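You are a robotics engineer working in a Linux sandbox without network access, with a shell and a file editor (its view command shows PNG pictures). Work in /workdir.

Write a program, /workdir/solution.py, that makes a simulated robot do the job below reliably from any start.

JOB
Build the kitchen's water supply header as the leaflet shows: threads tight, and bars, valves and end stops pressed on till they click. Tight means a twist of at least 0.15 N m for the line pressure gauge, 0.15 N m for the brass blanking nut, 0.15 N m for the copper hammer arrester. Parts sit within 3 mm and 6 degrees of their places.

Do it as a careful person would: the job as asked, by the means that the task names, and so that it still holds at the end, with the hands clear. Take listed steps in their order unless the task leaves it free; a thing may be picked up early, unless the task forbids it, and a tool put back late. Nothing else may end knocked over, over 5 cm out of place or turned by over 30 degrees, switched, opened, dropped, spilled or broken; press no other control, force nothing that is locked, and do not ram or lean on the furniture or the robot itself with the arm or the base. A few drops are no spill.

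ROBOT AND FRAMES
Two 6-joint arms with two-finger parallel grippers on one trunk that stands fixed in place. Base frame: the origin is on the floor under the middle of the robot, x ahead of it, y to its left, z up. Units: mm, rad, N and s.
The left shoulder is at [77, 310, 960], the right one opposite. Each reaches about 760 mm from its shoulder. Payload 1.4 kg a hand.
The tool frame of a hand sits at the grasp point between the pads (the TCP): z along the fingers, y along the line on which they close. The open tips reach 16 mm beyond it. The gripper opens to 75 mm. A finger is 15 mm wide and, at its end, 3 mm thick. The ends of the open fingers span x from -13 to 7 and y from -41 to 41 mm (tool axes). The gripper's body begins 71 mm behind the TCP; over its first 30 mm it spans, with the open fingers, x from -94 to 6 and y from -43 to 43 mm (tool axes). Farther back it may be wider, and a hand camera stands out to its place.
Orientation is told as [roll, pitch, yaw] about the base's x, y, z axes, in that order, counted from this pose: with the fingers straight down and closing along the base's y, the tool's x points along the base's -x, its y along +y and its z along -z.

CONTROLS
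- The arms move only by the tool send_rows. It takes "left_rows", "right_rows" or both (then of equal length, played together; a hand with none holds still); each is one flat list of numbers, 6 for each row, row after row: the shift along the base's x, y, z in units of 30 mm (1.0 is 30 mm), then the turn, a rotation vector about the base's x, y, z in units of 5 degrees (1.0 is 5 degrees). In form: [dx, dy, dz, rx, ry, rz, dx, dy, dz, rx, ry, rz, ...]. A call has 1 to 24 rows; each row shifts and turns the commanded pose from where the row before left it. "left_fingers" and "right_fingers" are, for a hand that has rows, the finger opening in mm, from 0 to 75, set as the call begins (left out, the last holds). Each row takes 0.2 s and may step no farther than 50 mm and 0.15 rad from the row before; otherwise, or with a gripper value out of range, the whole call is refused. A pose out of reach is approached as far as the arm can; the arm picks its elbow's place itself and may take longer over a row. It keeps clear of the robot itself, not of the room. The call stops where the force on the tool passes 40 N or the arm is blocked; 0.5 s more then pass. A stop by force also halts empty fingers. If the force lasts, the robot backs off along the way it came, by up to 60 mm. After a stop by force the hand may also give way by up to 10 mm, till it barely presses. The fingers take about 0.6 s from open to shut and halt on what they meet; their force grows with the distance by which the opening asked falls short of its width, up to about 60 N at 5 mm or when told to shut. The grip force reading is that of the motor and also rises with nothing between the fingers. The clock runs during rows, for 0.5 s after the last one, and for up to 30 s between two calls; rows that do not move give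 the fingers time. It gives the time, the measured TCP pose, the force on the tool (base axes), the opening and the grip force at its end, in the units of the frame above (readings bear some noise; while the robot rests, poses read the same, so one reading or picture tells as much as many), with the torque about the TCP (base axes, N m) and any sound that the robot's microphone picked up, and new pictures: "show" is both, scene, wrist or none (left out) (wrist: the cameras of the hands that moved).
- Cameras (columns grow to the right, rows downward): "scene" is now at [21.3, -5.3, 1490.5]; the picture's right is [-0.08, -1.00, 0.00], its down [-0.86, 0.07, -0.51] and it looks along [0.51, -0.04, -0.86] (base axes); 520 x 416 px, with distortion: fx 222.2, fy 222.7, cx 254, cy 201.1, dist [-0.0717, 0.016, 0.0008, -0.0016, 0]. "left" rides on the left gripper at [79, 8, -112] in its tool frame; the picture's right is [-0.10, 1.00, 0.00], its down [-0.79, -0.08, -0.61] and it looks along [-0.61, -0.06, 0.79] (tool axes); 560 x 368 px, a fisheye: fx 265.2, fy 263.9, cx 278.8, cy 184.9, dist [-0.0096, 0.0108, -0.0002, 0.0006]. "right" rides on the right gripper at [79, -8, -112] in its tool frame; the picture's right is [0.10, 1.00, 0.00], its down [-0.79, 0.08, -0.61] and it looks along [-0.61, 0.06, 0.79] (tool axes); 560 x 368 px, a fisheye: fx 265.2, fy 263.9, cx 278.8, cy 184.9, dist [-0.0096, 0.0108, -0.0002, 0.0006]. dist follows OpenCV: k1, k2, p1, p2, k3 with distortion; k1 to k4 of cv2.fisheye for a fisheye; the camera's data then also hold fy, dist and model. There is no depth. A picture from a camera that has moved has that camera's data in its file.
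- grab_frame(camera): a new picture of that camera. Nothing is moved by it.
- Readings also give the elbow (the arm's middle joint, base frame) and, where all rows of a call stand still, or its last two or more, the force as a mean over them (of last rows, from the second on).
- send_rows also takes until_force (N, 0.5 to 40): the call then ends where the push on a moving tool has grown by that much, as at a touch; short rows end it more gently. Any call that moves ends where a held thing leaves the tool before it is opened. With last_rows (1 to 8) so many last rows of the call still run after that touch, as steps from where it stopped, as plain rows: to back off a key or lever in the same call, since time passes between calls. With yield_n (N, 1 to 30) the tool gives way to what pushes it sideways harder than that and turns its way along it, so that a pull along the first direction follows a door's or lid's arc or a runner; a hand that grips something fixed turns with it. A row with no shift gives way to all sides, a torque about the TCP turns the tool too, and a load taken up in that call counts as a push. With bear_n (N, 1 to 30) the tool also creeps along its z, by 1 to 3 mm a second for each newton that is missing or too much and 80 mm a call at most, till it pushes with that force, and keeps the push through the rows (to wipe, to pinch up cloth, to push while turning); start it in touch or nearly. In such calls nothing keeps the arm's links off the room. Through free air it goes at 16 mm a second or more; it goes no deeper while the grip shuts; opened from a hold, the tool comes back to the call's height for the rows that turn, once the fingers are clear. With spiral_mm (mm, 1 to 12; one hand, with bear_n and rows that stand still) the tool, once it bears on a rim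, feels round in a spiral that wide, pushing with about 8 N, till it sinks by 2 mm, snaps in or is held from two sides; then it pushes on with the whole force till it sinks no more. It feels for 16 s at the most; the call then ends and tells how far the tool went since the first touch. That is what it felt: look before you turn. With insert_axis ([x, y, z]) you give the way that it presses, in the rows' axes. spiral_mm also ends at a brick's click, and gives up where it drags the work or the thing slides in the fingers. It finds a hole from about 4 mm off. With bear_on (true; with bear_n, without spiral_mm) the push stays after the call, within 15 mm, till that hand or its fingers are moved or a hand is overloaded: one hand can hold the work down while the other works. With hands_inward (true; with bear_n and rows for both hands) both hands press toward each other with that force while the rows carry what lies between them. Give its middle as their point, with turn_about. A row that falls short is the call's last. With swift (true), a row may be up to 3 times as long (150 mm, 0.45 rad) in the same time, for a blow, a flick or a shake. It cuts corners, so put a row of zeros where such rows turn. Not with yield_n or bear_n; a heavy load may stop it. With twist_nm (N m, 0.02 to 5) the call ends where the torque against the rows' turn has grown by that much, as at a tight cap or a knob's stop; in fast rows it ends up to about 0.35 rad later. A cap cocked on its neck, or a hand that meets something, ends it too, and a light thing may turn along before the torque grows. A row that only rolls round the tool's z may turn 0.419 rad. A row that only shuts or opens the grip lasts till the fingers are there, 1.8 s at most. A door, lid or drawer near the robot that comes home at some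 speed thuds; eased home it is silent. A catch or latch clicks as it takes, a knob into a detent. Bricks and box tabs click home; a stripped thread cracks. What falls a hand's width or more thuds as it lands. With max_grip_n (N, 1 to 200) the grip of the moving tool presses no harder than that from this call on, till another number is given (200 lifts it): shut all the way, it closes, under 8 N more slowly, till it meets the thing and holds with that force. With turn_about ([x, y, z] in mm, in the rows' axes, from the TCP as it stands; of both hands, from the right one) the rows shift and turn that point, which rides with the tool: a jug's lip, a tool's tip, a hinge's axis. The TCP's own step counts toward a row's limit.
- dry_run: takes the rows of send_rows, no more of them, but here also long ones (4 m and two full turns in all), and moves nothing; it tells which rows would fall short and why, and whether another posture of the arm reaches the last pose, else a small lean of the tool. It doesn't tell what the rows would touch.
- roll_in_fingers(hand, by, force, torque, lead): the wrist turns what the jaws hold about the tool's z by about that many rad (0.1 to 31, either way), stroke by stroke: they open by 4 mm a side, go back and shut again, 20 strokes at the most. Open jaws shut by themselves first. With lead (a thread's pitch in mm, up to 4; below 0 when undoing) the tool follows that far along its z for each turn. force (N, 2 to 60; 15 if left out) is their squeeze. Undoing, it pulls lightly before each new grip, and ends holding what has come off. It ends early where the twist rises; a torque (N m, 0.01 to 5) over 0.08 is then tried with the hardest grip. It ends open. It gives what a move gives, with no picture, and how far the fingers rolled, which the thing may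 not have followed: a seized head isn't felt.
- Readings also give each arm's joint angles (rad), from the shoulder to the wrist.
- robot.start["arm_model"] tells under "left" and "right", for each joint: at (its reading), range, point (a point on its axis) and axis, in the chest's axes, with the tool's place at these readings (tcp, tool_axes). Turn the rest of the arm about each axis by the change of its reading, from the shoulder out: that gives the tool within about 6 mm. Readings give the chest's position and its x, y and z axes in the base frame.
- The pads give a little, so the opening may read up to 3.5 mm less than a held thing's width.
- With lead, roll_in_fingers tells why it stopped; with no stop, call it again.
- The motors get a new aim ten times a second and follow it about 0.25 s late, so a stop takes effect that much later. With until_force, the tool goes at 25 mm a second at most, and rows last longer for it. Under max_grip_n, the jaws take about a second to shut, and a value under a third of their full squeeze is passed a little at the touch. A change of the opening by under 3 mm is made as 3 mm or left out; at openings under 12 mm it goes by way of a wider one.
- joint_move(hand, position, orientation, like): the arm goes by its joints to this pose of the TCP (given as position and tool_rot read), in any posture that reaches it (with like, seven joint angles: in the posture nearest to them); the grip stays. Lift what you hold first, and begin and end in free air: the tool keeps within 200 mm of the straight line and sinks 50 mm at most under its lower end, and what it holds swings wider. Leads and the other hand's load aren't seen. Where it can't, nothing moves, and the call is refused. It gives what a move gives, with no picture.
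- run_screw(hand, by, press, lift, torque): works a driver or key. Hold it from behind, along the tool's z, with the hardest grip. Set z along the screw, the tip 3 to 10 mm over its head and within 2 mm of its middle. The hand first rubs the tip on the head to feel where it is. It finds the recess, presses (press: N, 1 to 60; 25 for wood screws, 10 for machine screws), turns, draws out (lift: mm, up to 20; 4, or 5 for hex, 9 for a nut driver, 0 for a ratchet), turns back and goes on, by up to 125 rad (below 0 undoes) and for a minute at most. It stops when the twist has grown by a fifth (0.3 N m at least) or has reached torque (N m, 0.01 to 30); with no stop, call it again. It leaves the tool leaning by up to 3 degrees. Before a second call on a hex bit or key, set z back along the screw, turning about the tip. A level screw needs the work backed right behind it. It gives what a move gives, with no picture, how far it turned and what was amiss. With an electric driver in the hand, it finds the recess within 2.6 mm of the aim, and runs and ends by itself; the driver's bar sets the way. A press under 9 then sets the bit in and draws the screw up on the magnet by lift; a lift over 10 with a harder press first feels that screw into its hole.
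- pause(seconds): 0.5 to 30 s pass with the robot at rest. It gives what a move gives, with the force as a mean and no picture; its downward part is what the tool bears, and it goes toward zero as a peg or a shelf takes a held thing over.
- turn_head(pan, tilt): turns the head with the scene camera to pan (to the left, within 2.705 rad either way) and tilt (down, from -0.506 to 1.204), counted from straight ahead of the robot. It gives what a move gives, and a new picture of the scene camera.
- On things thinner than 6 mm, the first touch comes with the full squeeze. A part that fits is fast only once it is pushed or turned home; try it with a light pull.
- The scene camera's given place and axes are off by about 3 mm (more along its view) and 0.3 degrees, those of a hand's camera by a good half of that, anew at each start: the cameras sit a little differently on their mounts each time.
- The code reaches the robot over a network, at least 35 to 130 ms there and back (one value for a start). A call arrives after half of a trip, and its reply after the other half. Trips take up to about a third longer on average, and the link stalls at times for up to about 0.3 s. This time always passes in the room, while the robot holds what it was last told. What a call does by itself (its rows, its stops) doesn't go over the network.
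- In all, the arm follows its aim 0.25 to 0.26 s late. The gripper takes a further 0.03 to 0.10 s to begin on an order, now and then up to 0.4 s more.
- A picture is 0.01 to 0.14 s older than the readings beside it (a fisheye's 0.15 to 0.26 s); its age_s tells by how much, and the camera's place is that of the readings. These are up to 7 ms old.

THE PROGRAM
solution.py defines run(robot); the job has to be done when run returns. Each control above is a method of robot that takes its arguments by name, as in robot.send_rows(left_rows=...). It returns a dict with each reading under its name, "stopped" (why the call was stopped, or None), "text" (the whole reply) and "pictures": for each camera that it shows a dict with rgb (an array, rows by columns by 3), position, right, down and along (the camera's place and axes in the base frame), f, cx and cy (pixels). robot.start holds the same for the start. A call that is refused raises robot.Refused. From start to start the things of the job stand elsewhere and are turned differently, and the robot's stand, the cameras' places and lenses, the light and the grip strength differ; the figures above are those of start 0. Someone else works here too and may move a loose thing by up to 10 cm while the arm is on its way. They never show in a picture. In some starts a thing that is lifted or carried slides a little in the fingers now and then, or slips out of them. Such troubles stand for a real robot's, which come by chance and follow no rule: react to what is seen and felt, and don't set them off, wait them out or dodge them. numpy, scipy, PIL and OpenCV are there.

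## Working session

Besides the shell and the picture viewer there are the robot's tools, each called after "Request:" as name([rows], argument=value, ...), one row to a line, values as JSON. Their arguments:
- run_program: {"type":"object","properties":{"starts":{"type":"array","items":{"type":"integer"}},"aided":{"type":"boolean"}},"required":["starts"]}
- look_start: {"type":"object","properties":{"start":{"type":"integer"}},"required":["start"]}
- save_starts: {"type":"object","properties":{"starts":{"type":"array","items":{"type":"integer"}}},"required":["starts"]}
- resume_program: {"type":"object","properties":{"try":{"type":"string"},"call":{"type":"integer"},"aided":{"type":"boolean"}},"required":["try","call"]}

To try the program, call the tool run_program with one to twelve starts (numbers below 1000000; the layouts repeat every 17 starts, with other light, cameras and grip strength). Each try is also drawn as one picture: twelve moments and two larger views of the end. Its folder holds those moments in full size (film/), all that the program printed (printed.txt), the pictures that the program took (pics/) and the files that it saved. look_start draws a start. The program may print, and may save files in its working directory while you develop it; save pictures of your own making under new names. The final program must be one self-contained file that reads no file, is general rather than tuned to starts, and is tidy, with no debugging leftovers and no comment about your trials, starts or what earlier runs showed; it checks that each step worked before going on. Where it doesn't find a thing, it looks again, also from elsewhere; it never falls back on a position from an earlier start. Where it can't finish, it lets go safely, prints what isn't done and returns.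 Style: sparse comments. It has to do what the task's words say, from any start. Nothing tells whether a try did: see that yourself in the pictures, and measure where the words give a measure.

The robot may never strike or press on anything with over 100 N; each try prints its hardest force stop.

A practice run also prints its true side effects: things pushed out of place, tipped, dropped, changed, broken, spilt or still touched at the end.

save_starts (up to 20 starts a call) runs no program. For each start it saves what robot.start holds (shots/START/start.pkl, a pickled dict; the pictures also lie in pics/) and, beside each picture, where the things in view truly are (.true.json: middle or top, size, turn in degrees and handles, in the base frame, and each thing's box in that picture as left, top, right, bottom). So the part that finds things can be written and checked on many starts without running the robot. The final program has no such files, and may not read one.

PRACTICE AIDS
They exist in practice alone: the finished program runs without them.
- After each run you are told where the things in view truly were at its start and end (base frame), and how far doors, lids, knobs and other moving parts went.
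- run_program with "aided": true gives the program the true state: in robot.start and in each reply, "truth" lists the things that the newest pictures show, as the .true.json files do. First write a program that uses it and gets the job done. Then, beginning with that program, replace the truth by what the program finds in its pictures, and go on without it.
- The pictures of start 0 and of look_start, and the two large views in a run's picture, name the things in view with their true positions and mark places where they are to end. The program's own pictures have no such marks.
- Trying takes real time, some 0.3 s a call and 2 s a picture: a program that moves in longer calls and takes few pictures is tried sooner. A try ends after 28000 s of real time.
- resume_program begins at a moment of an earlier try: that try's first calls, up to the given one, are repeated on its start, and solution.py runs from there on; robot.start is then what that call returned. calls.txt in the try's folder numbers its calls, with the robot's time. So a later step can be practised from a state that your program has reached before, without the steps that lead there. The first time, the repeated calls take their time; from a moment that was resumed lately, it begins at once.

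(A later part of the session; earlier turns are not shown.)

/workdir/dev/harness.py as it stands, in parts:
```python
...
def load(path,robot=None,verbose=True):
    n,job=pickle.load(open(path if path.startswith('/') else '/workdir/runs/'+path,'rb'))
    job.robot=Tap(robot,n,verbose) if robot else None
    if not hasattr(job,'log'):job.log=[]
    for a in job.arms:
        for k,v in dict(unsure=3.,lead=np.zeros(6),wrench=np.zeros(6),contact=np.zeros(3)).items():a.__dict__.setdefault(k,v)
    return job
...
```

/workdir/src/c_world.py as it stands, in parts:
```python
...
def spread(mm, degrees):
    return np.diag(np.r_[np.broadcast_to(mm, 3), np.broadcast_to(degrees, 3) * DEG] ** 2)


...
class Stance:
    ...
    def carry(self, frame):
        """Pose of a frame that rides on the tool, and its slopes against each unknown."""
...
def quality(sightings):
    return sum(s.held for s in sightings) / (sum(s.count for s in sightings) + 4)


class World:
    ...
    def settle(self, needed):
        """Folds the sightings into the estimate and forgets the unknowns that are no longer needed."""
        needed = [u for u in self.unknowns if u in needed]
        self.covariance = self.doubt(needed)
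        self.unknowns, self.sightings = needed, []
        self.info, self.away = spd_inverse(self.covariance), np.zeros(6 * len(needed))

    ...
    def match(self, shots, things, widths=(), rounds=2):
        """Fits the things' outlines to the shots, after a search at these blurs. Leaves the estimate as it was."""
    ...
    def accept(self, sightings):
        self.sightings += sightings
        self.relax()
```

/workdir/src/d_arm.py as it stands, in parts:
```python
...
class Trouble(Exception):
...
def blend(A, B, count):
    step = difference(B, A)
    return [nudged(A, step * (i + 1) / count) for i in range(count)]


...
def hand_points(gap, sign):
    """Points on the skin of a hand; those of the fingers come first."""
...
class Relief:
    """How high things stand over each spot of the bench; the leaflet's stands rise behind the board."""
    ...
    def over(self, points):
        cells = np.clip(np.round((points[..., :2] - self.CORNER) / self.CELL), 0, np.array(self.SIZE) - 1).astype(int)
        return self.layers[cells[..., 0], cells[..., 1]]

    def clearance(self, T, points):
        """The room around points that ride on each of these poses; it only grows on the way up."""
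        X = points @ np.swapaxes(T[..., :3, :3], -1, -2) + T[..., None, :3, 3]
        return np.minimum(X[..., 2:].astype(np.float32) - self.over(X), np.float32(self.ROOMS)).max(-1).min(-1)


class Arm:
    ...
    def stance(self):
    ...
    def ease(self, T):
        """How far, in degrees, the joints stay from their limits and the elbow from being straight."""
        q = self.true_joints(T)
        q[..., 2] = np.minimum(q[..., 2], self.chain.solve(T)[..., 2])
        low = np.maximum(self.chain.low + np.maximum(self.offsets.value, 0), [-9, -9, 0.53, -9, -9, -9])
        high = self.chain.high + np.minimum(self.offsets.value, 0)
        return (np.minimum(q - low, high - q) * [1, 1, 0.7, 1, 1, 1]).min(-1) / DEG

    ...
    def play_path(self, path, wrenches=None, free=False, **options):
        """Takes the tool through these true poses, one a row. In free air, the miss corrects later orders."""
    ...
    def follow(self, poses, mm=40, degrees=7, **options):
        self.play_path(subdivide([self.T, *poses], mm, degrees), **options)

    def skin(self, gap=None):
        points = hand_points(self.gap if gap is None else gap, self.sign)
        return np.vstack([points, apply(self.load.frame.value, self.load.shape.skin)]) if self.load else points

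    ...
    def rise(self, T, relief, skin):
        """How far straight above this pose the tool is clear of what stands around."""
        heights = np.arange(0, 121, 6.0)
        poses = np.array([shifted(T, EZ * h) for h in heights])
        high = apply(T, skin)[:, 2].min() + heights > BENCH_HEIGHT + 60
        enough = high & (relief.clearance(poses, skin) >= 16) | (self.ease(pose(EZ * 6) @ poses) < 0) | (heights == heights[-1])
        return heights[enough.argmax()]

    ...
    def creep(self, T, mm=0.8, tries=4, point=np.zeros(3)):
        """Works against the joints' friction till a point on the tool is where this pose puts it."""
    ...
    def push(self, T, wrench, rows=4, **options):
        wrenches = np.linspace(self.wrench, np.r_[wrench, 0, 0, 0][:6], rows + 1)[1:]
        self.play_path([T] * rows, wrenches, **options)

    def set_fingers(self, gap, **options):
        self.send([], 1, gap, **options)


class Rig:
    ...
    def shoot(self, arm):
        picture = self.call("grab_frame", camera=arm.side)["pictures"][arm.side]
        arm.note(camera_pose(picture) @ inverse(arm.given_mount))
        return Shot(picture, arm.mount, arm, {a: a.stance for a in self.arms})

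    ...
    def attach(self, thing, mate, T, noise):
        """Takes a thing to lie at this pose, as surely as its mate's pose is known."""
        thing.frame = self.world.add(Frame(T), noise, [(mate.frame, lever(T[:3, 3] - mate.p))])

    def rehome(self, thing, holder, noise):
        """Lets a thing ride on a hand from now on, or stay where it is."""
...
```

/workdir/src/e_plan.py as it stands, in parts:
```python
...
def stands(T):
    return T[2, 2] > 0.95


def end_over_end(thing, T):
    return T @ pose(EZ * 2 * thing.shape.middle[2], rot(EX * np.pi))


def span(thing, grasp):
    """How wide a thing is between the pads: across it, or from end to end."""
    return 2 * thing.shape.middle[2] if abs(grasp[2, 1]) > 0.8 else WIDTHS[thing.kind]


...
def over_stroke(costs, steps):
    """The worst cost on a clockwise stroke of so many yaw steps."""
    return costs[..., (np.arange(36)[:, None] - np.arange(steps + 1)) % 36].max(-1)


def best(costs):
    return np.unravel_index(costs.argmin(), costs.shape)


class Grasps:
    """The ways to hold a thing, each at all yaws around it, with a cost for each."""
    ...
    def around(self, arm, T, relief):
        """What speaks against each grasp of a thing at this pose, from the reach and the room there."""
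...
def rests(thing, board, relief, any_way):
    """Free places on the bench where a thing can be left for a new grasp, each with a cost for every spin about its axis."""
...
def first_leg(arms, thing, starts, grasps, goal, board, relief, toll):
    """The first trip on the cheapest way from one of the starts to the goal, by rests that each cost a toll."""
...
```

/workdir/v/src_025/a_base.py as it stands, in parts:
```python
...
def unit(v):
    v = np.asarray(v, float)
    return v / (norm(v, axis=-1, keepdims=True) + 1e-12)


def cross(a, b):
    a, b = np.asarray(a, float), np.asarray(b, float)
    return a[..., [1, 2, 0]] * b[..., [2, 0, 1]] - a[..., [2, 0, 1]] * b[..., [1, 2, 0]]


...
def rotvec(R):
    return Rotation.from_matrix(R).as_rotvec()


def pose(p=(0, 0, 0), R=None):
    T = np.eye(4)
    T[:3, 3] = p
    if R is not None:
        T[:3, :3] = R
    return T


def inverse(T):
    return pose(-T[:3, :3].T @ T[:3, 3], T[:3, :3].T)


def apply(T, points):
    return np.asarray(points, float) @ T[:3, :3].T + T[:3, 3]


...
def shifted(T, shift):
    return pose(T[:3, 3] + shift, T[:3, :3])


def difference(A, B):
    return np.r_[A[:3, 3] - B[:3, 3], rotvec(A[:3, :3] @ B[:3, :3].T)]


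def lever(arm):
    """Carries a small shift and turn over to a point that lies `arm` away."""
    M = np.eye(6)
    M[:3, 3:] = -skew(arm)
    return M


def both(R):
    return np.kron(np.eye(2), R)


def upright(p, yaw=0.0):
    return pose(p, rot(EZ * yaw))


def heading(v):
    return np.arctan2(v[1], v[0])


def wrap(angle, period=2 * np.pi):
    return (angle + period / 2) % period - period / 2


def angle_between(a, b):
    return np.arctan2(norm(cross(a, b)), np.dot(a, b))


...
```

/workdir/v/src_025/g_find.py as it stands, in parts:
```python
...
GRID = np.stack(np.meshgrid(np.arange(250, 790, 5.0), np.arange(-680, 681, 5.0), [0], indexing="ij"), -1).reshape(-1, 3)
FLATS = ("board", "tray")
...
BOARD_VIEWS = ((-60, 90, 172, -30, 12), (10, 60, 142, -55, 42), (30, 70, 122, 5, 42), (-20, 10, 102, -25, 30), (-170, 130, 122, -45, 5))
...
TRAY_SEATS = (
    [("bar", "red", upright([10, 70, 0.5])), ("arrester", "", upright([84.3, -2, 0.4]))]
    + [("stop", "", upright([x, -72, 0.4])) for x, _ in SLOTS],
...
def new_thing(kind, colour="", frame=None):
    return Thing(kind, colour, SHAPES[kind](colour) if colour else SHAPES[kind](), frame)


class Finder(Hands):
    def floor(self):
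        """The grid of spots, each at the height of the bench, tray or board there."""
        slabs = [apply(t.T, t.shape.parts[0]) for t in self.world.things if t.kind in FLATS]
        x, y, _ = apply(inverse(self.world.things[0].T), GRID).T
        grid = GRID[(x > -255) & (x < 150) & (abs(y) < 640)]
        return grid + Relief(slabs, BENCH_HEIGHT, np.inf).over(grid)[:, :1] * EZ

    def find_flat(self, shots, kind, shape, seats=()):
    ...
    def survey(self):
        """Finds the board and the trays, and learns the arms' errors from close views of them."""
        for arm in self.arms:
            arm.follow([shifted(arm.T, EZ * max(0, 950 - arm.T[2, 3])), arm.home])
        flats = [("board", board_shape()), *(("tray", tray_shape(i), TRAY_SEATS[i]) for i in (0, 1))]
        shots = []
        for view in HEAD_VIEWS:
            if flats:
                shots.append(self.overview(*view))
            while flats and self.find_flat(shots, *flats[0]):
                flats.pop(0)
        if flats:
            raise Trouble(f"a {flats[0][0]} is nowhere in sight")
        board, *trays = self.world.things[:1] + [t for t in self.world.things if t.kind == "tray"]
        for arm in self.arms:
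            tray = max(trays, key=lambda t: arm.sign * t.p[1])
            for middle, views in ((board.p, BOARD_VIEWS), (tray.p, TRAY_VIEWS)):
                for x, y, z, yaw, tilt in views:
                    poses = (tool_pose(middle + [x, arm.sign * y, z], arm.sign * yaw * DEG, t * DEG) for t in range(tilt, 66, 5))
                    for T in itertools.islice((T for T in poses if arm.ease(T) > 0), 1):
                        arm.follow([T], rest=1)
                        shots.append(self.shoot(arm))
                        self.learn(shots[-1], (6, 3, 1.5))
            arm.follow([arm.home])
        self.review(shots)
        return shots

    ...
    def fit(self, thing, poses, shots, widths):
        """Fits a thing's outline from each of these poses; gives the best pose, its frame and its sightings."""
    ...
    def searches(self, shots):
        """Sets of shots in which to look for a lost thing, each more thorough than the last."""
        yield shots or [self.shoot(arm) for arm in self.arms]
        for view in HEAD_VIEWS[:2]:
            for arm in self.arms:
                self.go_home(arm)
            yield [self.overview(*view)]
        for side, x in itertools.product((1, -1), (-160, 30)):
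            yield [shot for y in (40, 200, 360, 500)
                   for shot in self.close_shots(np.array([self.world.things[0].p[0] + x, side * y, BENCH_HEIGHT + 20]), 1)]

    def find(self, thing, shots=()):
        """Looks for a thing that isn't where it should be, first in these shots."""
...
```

```bash
cd /workdir; cat > src/f_work.py <<'EOF'
# ---------------------------------------------------------------- handling

# How far over its seat a part first meets its mate, and below what height it has surely slipped in.
MATES = dict(bar=(21, 17), valve=(18, 14.8), pipe=(21, 15.5), stop=(18.6, 13.5),
             nut=(11.4, 9.9), gauge=(11.4, 9.9), arrester=(11.4, 9.9))
PITCH = 1.5
LEANING = [spread(0.2, [1.5, 1.5, 1]), spread([0.7, 0.7, 0.3], [4, 4, 1])]


class Lost(Trouble):
    """A thing isn't where it was thought to be."""

    def __init__(self, thing, how):
        super().__init__(f"the {thing.name} {how}")
        self.thing = thing


def orbit(T, centre, angle, step=8):
    count = int(abs(angle) / DEG / step + 0.99)
    return [upright(centre, a) @ pose(-centre) @ T for a in np.linspace(0, angle, count + 1)[1:]]


def downward(forces):
    return -np.outer(forces, np.eye(6)[2])


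def offsets(thing, seat):
    """Where a part's foot, or both ends of a bar, lie from the seat."""
    points = np.outer((-120, 120) if thing.kind == "bar" else 0, EX)
    return apply(inverse(seat) @ thing.T, points) - points


def height_over(thing, seat):
    return offsets(thing, seat)[:, 2].max()


def mated(thing, seat):
    play = dict(bar=6, stop=10).get(thing.kind, 4)
    return (stands(thing.T) and norm(offsets(thing, seat)[:, :2], axis=1).max() < play
            and height_over(thing, seat) < MATES[thing.kind][1])


def is_tight(twists):
    """Whether these twists beyond the free run, in N m, end well over what is asked."""
    return any(len(twists) >= count and np.mean(twists[-count:]) > least and twists[-1] > least
               for count, least in ((1, 0.4), (3, 0.27), (6, 0.19)))


def resting_doubts(thing):
    if thing.kind == "bar":
        return [spread([1, 1, 0.3], 0.3), spread([4, 4, 2], 2)]
    if abs(thing.T[2, 2]) > 0.95:
        return [spread([1, 1, 0.2], [0.3, 0.3, 2]), spread([4, 4, 1], [3, 3, 15])]
    arm = lever(-thing.T[:3, :3] @ thing.shape.middle)
    return [arm @ doubt @ arm.T for doubt in (spread([1, 1, 0.3], 2), spread([4, 4, 2], 8))]


def grip_doubt(arm, thing, slide, pivot, across):
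    """A thing in the fingers may slide along the pads and pivot between them, but hardly move across them."""
    M = lever(thing.p - apply(arm.T, PINCH)) @ both(arm.T[:3, :3])
    return M @ spread([slide, across, slide], [across, pivot, across]) @ M.T


class Hands(Rig):
    def __init__(self, robot):
        super().__init__(robot)
        self.known_grasps, self.unknown_ends, self.taken_from = {}, set(), None

    @property
    def board(self):
        return self.world.things[0]

    def go_home(self, arm):
        if norm(arm.T[:3, 3] - arm.home[:3, 3]) > 30:
            arm.go(arm.home, self.relief())

    def clear_for(self, arm):
        self.go_home(self.left if arm is self.right else self.right)

    def spot(self, shot, thing, doubts):
        """Tells if a shot shows a thing within one of these doubts about its pose, and learns from it."""
        frame, fits = thing.frame, []
        for level, doubt in enumerate(doubts):
            thing.frame = frame
            self.rehome(thing, thing.holder, doubt)
            found = self.world.match([shot], [thing], (6, 3, 1.5) if level else (3, 1.5))
            fits.append((quality(found) - 0.05 * level, thing.frame, found))
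            if quality(found) > 0.58:
                break
        _, thing.frame, found = max(fits, key=lambda fit: fit[0])
        if quality(found) > 0.38:
            self.world.accept(found)
        else:
            thing.frame = frame
        self.trace("spot", thing, [round(100 * quality(fit[2])) for fit in fits])
        return quality(found) > 0.38

    def look(self, arm, doubts):
        """Takes a picture of the things that are in doubt and of what stands around. Tells if it shows the first."""
        shot, world = self.shoot(arm), self.world
        seen = [self.spot(shot, thing, levels) for thing, levels in doubts.items()]
        near = [t for t in world.things if t not in doubts and norm(t.p - arm.T[:3, 3]) < 200 + t.shape.reach]
        world.accept([s for s in world.match([shot], near) if s.held > 0.4 * s.count])
        self.settle()
        self.shown(shot, list(doubts))
        return seen[0]

    def grasps(self, thing):
        key = thing.name, stands(thing.T)
        if key not in self.known_grasps:
            self.known_grasps[key] = Grasps(thing, key[1])
        return self.known_grasps[key]

    def plan(self, thing, goal, toll=2):
        starts = [thing.T]
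        if not stands(thing.T) and (thing in self.unknown_ends):
            starts.append(end_over_end(thing, thing.T))
        return first_leg(self.arms, thing, starts, self.grasps(thing), goal, self.board, self.relief([thing]), toll)

    def swap_ends(self, thing):
        self.attach(thing, thing, end_over_end(thing, thing.T), spread(0.1, 0.1))

    def opening(self, arm, thing, poses):
        """The finger gap that leaves the most room around a thing."""
        relief, width = self.relief([thing]), span(thing, inverse(thing.T) @ poses[0])
        spares = np.array([7, 10, 14, 18, 24, 30][:6 if stands(thing.T) else 4])
        fingers = [hand_points(width + spare, arm.sign)[:FINGER_POINTS] for spare in spares]
        room = np.minimum(spares / 2, [relief.clearance(np.array(poses), points).min() + 2 for points in fingers])
        return min(75, width + spares[np.argmax(room + spares / 100)])

    def reach(self, arm, thing, grasp, gap):
        """Brings the open fingers around a thing, if a look from above it finds it in place."""
        self.clear_for(arm)
        relief, tool = self.relief(), thing.T @ grasp
        top = apply(thing.T, thing.shape.corners)[:, 2].max() - apply(tool, PINCH)[2]
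        above = max(25, min(top + 30, arm.rise(tool, relief, arm.skin(gap))))
        arm.go(shifted(tool, EZ * above), relief, gap)
        if not self.look(arm, {thing: resting_doubts(thing)}):
            raise Lost(thing, "isn't where it was")
        if stands(thing.T) and thing.kind not in ("bar", "valve"):
            grasp = upright(0, heading((inverse(thing.T) @ tool)[:3, 1]) - heading(grasp[:3, 1])) @ grasp
        aside = (thing.T @ grasp)[:3, 3] - tool[:3, 3]
        tool = thing.T @ grasp
        arm.follow([shifted(tool, EZ * above)] * int(norm(aside) > 3) + [tool], mm=12, rest=1, free=True)
        arm.creep(tool, 1.4, point=PINCH)

    def take(self, arm, thing, grasp):
        self.reach(arm, thing, grasp, self.opening(arm, thing, [thing.T @ grasp]))
        arm.set_fingers(0)
        self.taken_from = thing.T
        doubt = grip_doubt(arm, thing, 0.3, 0.5, 1.2) if stands(thing.T) else grip_doubt(arm, thing, 1, 2, 2)
        self.rehome(thing, arm, doubt + spread(0.01, [0.01, 0.01, 1.5]))
        self.check_grip(arm)

    def check_grip(self, arm):
        thing = arm.load
        if arm.gap < min(WIDTHS[thing.kind], span(thing, inverse(thing.frame.value))) - 7:
            self.rehome(thing, None, spread(1, 1))
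            raise Lost(thing, "isn't in the fingers")

    def check_load(self, arm, mate=None):
        self.check_grip(arm)
        thing = arm.load
        doubts = {thing: [grip_doubt(arm, thing, *level) for level in ((0.4, 0.5, 0.2), (5, 3, 0.7), (12, 12, 3))]}
        if mate and mate.kind == "pipe":
            doubts[mate] = LEANING
        if not self.look(arm, doubts):
            raise Trouble(f"the {thing.name} can't be made out in the fingers")

    def release(self, arm, T):
        """Takes the force off the held thing, lets go of it and rises clear."""
        thing = arm.load
        arm.push(T, [0, 0, -WEIGHTS[thing.kind]], 2 + int(abs(arm.wrench[2]) / 5))
        gap = self.opening(arm, thing, [T])
        self.rehome(thing, None, spread(0.7, 1))
        arm.wrench = np.zeros(6)
        arm.set_fingers(gap)
        self.withdraw(arm, T)

    def withdraw(self, arm, T):
        arm.follow([shifted(T, EZ * max(25, arm.rise(T, self.relief(), arm.skin())))], mm=12, rest=1, free=True)

    @staticmethod
    def holding(arm, T, height=0.0, aside=0.0):
        """The tool's pose that puts the held thing at this pose, or over it."""
        return shifted(T, EZ * height + aside) @ inverse(arm.load.frame.value)

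    def leeway(self, arm, tools):
        """The lesser of the joints' ease and of the room around the hand, at each of these poses."""
        return np.minimum(arm.ease(tools), self.relief().clearance(tools, hand_points(arm.gap + 7, arm.sign)))

    def set_down(self, arm, T):
        thing = arm.load
        arm.go(self.holding(arm, T, 14), self.relief())
        self.check_load(arm)
        if self.leeway(arm, self.holding(arm, T, 3)) < 0:
            raise Trouble(f"the {thing.name} sits badly in the fingers")
        self.land(arm, T)

    def land(self, arm, T):
        thing = arm.load
        arm.follow([self.holding(arm, T, 4)], mm=4, free=True)
        arm.play_path([self.holding(arm, T, h) for h in (2, 0, -1, -1)], downward([0, 0, 1, 2]))
        self.release(arm, self.holding(arm, T))
        T = shifted(T, (apply(thing.T, thing.shape.middle) - apply(T, thing.shape.middle)) * [1, 1, 0])
        self.attach(thing, self.board, T, spread([1.2, 1.2, 0.4], [0.2, 0.2, 2]))
        if not self.look(arm, {thing: resting_doubts(thing)}):
            raise Lost(thing, "didn't stay where it was put")

    def put_away(self, arm):
        """Sets the held thing down wherever the present grip allows."""
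        thing = arm.load
        choices = rests(thing, self.board, self.relief(), True) + [(self.taken_from, np.where(YAWS > 0, np.inf, 20))]
        poses = np.array([T @ SPINS for T, _ in choices]).reshape(-1, 4, 4)
        tools = poses @ inverse(thing.frame.value)
        costs = np.ravel([extra for _, extra in choices]) + 30 / np.maximum(self.leeway(arm, tools), 0.01) + tools[:, 2, 2]
        arm.go(self.holding(arm, poses[costs.argmin()], 14), self.relief())
        self.land(arm, poses[costs.argmin()])

    def descend(self, arm, T):
        """Comes straight down to where the held thing should meet its mate, and bears on it lightly."""
        arm.follow([shifted(T, EZ * 4)], mm=4, free=True)
        arm.creep(shifted(T, EZ * 4), point=arm.load.frame.value[:3, 3])
        if arm.load.kind == "bar":
            depths, forces = (-1.5, 1, 3, 5, 8, 10), (0, 0, 0.5, 1, 1, 1)
        else:
            depths, forces = (-1.5, 1, 1, 1, 1, 1), (0, 0, 1, 2.5, 4, 4)
        arm.play_path([shifted(T, -EZ * depth) for depth in depths], downward(forces), rest=1)

    def lower(self, arm, place, mate):
        """Brings the held thing down on its mate, trying around the aim till it slips in."""
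        thing = arm.load
        lip, hover = MATES[thing.kind][0], 20 if thing.kind == "stop" else 11
        arm.go(self.holding(arm, place(), lip + hover), self.relief())
        for attempt in range(12):
            self.check_load(arm, mate)
            if self.leeway(arm, self.holding(arm, place(), 3)) < 0:
                raise Trouble(f"the {thing.name} sits badly in the fingers")
            sight = unit(thing.p - arm.stance.carry(arm.mount)[0][:3, 3])
            aside = rot(EZ * heading(sight)) @ (RING[9 * attempt % 20] * [2, 1, 0]) * np.clip(0.3 * (attempt - 1), 0, 1.8)
            if mate.kind == "pipe":
                aside += (apply(mate.T, 2 * mate.shape.middle) - place()[:3, 3]) * [1, 1, 0]
            T = self.holding(arm, place(), lip, aside)
            self.descend(arm, T)
            self.trace("lower", thing, attempt, aside, difference(thing.T, place()))
            self.check_load(arm)
            self.trace("lower", thing, attempt, aside, difference(thing.T, place()))
            if mated(thing, place()):
                return
            # A picture tells the distance of a held thing poorly; the height at which it met the rim tells it better.
            error = lip + 0.4 - height_over(thing, place())
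            if thing.kind != "bar" and 0.8 < abs(error) < 6:
                shift = 0.7 * error * sight / min(sight[2], -0.4)
                thing.frame.value = shifted(thing.frame.value, shift @ arm.T[:3, :3])
            arm.push(T, [0, 0, 0], 2)
            arm.follow([shifted(T, EZ * hover)], mm=6, free=True, rest=1)
        raise Trouble(f"the {thing.name} doesn't go in")

    def press(self, arm, place):
        """Pushes the held thing home, harder and harder till it clicks; a pipe only has to reach its stop."""
        thing, loose = arm.load, False
        if thing.kind == "bar" and thing not in self.clicked:
            arm.follow([self.holding(arm, place(), 8)], mm=4, free=True)
            self.check_load(arm)
            arm.creep(self.holding(arm, place(), 7), 1.0, point=thing.frame.value[:3, 3])
        T = self.holding(arm, place())
        try:
            for force in (4, 9, 14, 19, 24, 28, 32):
                path = blend(arm.T, T, 3) + [T] * 2 if force == 4 else [T] * 3
                forces = np.linspace(-arm.wrench[2], force, len(path) + 1)[1:] if force > 4 else (1, 1, 1, 2.5, 4)
                arm.play_path(path, downward(forces), rest=1)
                self.trace("press", thing, force, arm.force, difference(thing.T, place()))
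                loose |= force == 9 and thing.kind == "valve" and height_over(thing, place()) < 2.5
                if thing in self.clicked or thing.kind == "pipe" and force >= 9 or loose and force >= 19:
                    break
        except Stopped as stop:
            print(f"pressing the {thing.name}: {stop}")
        self.check_grip(arm)
        self.release(arm, T)

    def catch_thread(self, arm, place):
        """Gives the held part a first turn while bearing on it."""
        path = np.array(orbit(self.holding(arm, place(), height_over(arm.load, place())), place()[:3, 3], -60 * DEG, 6))
        path = path[:max(2, np.cumprod(self.leeway(arm, path) > 1.5).sum())]
        arm.play_path(path, downward([4] * len(path)))
        self.check_load(arm)
        self.release(arm, path[-1])

    def best_stroke(self, thing, seat):
        grasps, relief, choices = self.grasps(thing), self.relief([thing]), []
        for arm in self.arms:
            costs = grasps.base + np.maximum(*(grasps.around(arm, upright(p), relief) for p in (thing.p, seat[:3, 3])))
            for steps in (3, 4, 6, 9, 12):
                stroke = over_stroke(costs, steps)
                choices.append((stroke.min() + 20 / steps, arm, grasps.poses[best(stroke)], YAWS[steps]))
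        return min(choices, key=lambda choice: choice[0])[1:]

    def stroke(self, arm, start, centre, angle, twists, free_twist):
        """Grips and turns clockwise, noting the twist. Once the free twist is given, it goes in short pieces and ends where it is tight."""
        arm.set_fingers(0)
        path = orbit(start, centre, -angle, 8 if free_twist is None else 4)
        for piece in [[start] + path] if free_twist is None else [path[i:i + 2] for i in range(0, len(path), 2)]:
            arm.play_path(piece, downward([3] * len(piece)))
            twists.append(arm.torque[2] + cross(arm.T[:3, 3] - centre, arm.force)[2] / 1000)
            self.trace("turn", arm, difference(arm.T, piece[-1]), arm.torque[2] * 10, twists[-1] * 10, arm.force, arm.gap)
            if free_twist is not None and is_tight(np.array(twists) - free_twist):
                return piece[-1], True
        return path[-1], False

    def screw(self, thing, place):
        """Turns a part that has caught its thread, stroke by stroke, till it is tight twice in a row."""
        arm, grasp, angle = self.best_stroke(thing, place())
        height = height_over(thing, place())
        start = pose(place()[:3, 3] + EZ * height) @ grasp
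        gap = self.opening(arm, thing, orbit(start, place()[:3, 3], -angle))
        self.trace("stroke", thing, arm.side, apply(grasp, PINCH), angle / DEG, gap)
        self.reach(arm, thing, inverse(thing.T) @ start, gap)
        free, last, lowest, idle, was_tight = [0.08], [], np.inf, 0, False
        for count in itertools.count(1):
            centre = place()[:3, 3]
            start = pose(centre + EZ * max(height, 0)) @ grasp
            arm.creep(start, 3, point=PINCH)
            if height < 1:
                end, tight = self.stroke(arm, start, centre, angle, last, min(np.median(free), 0.15))
            else:
                end, tight = self.stroke(arm, start, centre, angle, free, None)
            turned = wrap(heading(start[:3, 1]) - heading(end[:3, 1]))
            arm.push(end, [0, 0, 0], 1, fingers=gap)
            arm.play_path([end] + orbit(end, centre, turned), rest=1, free=True)
            height, idle = height - PITCH * turned / (2 * np.pi), idle + turned
            thing.frame.value = upright([*thing.p[:2], centre[2] + height], heading(thing.T[:3, 0]) - turned)
            if count % 4 == 0 or height < 1.5:
                doubts = [spread([0.3, 0.3, 1], [1, 1, 15]), spread(2, [3, 3, 20])]
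                if not self.look(arm, {thing: doubts}) or not mated(thing, place()):
                    raise Lost(thing, "has left its thread")
                height = height_over(thing, place())
                if height < lowest - 0.5:
                    lowest, idle = height, 0
            self.trace("screw", thing, count, height, int(tight), idle / DEG, np.median(free) * 10)
            if tight and was_tight or idle > 3.2 * np.pi:
                break
            was_tight = tight
        self.withdraw(arm, start)
        if height > 1.2:
            raise Trouble(f"the {thing.name} doesn't run down its thread")
EOF
cat > src/h_job.py <<'EOF'
# ---------------------------------------------------------------- the job

OUTLETS = (("red", 1), ("red", 0), ("blue", 1), ("blue", 2), ("blue", 0))
STEPS = ([("bar", "red", None), ("bar", "blue", None), ("nut", "red", 2), ("gauge", "blue", 3)]
         + [("valve", *outlet) for outlet in OUTLETS] + [("arrester", "red", 3)]
         + [(kind, *outlet) for kind in ("pipe", "stop") for outlet in OUTLETS])
SEAT_OVER_VALVE = dict(pipe=37.0, stop=93.4)
DOUBTS_ON_MATE = dict(bar=spread([0.8, 0.8, 1], 0.4), valve=spread([0.4, 0.4, 1], [0.7, 0.7, 3]),
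                      pipe=spread([0.3, 0.3, 0.4], [2, 2, 5]), stop=spread([2, 2, 0.7], [2, 2, 5]))


def part_for(step):
    kind, row, _ = step
    return kind, row if kind in ("bar", "valve", "pipe") else ""


def describe(step):
    kind, row, port = step
    return f"the {row} bar" if port is None else f"the {kind} at port {port + 1} of the {row} bar"


class Job(Finder):
    def __init__(self, robot):
        super().__init__(robot)
        self.parts, self.fitted = [], {}

    def take_stock(self):
        shots = self.survey()
        self.parts = [t for t in self.world.things if t.kind not in FLATS]
        missing = [part_for(step) for step in STEPS]
        for thing in self.parts:
            missing.remove((thing.kind, thing.colour))
        # Parts with colours of their own come first, so that their brass isn't taken for the nut or a stop.
        for part in sorted(missing, key=lambda part: ("bar", "arrester", "gauge", "valve", "pipe", "nut", "stop").index(part[0])):
            self.parts.append(new_thing(*part))
            try:
                self.find(self.parts[-1], shots)
            except Trouble as trouble:
                self.recover(trouble)
        self.settle()

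    def mate(self, step):
        kind, row, port = step
        if kind == "bar":
            return self.board
        return self.fitted[dict(pipe=("valve", row, port), stop=("pipe", row, port)).get(kind, ("bar", row, None))]

    def seat(self, step):
        kind, row, port = step
        if kind == "bar":
            return self.board.T @ upright([ROW if row == "red" else -ROW, 0, 8.4], -np.pi / 2)
        if kind in SEAT_OVER_VALVE:
            return upright(apply(self.fitted["valve", row, port].T, EZ * SEAT_OVER_VALVE[kind]))
        return self.mate(step).T @ upright([PORTS[port], 0, 27.8], -np.pi / 2)

    def in_place(self, thing, seat):
        off, turn = offsets(thing, seat), rotvec((inverse(seat) @ thing.T)[:3, :3])
        self.trace("check", thing, off, turn / DEG)
        if thing.kind == "pipe":
            return mated(thing, seat) and off[0, 2] < 3
        return (norm(off[:, :2], axis=1).max() < 2.7 and off[:, 2].max() < (2.8 if thing in self.clicked else 1.8)
                and angle_between(thing.T[:3, 2], EZ) < 5.5 * DEG and (thing.kind == "stop" or abs(turn[2]) < 5 * DEG))

    def choose(self, step):
        """The loose part for this step that is the easiest to bring."""
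        loose = [t for t in self.parts if (t.kind, t.colour) == part_for(step) and t not in self.fitted.values()]
        known = [t for t in loose if t in self.world.things]
        handy = [t for t in known if stands(t.T)] or known or loose[:1]
        return handy[0] if len(handy) == 1 else min(handy, key=lambda t: self.plan(t, self.seat(step)).cost)

    def fetch(self, thing, step):
        """Takes a part in a grip that suits its seat. Gives the arm, and the place as it is known at any time."""
        for toll in (2, 3, 4, 6, 8, 12, 16, 24):
            leg = self.plan(thing, self.seat(step), toll)
            self.trace("leg", thing, leg)
            if not np.isfinite(leg.cost):
                break
            if leg.start[:3, 2] @ thing.T[:3, 2] < 0:
                self.swap_ends(thing)
            spin = inverse(self.seat(step)) @ leg.end
            self.take(leg.arm, thing, leg.grasp)
            if leg.final:
                return leg.arm, lambda: self.seat(step) @ spin
            self.set_down(leg.arm, leg.end)
        raise Trouble(f"there is no way to take the {thing.name}")

    def push_on(self, thing, step):
        started = mated(thing, self.seat(step))
        if not started:
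            self.clicked.discard(thing)
        arm, place = self.fetch(thing, step)
        if not started:
            self.lower(arm, place, self.mate(step))
        self.press(arm, place)
        self.attach(thing, self.mate(step), place(), DOUBTS_ON_MATE[thing.kind])
        doubts = {thing: [spread(0.1, 0.1), spread([2, 2, 5], 1 if thing.kind == "bar" else 4)]}
        if thing.kind == "stop":
            doubts[self.mate(step)] = LEANING
        if not self.look(arm, doubts):
            raise Lost(thing, "didn't stay on")
        if not self.in_place(thing, self.seat(step)):
            raise Trouble(f"the {thing.name} isn't home")
        if thing.kind != "pipe" and thing not in self.clicked:
            # A valve looks alike at both ends, but the wrong one slides home without a click.
            if thing.kind == "valve":
                self.swap_ends(thing)
                self.unknown_ends.discard(thing)
            raise Trouble(f"the {thing.name} hasn't clicked")

    def screw_on(self, thing, step):
        if not mated(thing, self.seat(step)):
            arm, place = self.fetch(thing, step)
            self.lower(arm, place, self.mate(step))
            self.catch_thread(arm, place)
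        self.screw(thing, lambda: self.seat(step))

    def empty_hand(self, arm):
        if arm.load:
            arm.set_fingers(0)
            self.check_grip(arm)
            self.put_away(arm)
        elif arm.shut:
            self.let_go(arm)

    def let_go(self, arm):
        if arm.load:
            self.rehome(arm.load, None, spread(2, 3))
        arm.set_fingers(arm.gap + 10)
        self.withdraw(arm, arm.T)

    def recover(self, trouble, tries=3):
        """Gets both hands empty and clear."""
        print(trouble)
        if isinstance(trouble, Lost) and trouble.thing in self.world.things:
            self.world.things.remove(trouble.thing)
        try:
            for arm in self.arms:
                if tries:
                    self.empty_hand(arm)
                elif arm.shut:
                    self.let_go(arm)
        except Trouble as further:
            if tries:
                self.recover(further, tries - 1)

    def mount(self, step):
        thing = self.choose(step)
        for _ in range(7):
            try:
                if thing not in self.world.things:
                    self.find(thing)
                (self.screw_on if thing.kind in THREADED else self.push_on)(thing, step)
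                self.fitted[step] = thing
                return
            except Trouble as trouble:
                self.recover(trouble)
        raise Trouble(f"{describe(step)} won't go on")

    def build(self):
        if not self.parts:
            self.take_stock()
            self.trace("save", "stock")
        for step in STEPS:
            if step not in self.fitted:
                self.mount(step)
                self.trace("save", step)
        for arm in self.arms:
            self.go_home(arm)


def run(robot):
    job = Job(robot)
    try:
        job.build()
    except Trouble as trouble:
        print(trouble)
    left = [describe(step) for step in STEPS if step not in job.fitted]
    print("Not done: " + ", ".join(left) if left else "The header is built.")
EOF
python3 - <<'EOF'
import re
p='/workdir/src/g_find.py';s=open(p).read()
s=s.replace('''        x, y, _ = apply(inverse(self.world.things[0].T), GRID).T
        grid = GRID[(x > -255) & (x < 150) & (abs(y) < 640)]
        return grid + Relief(slabs, BENCH_HEIGHT, np.inf).over(grid)[:, :1] * EZ
''','''        heights = Relief(slabs, self.board.p).over(GRID)[:, 0]
        x, y, _ = (GRID - self.board.p).T
        keep = (x > -255) & (x < np.where(abs(y) < 455, 150, 230)) & (abs(y) < 600)
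        return (GRID + np.where(heights > self.board.p[2] + 1, BENCH_HEIGHT, heights)[:, None] * EZ)[keep]
''')
s=s.replace("(T for T in poses if arm.ease(T) > 0)","(T for T in poses if arm.ease(T) > 3)")
s=s.replace("board, *trays = self.world.things[:1] + [t for t in self.world.things if t.kind == \"tray\"]","trays = [t for t in self.world.things if t.kind == \"tray\"]")
s=s.replace("((board.p, BOARD_VIEWS)","((self.board.p, BOARD_VIEWS)").replace("self.world.things[0].p[0] + x","self.board.p[0] + x")
open(p,'w').write(s)
EOF
grep -n "ease" src/g_find.py
```

```text
182:                    for T in itertools.islice((T for T in poses if arm.ease(T) > 3), 1):
200:            costs[(arm.ease(poses) < 3) | (relief.clearance(poses, arm.skin(75)) < 15)] = np.inf
```

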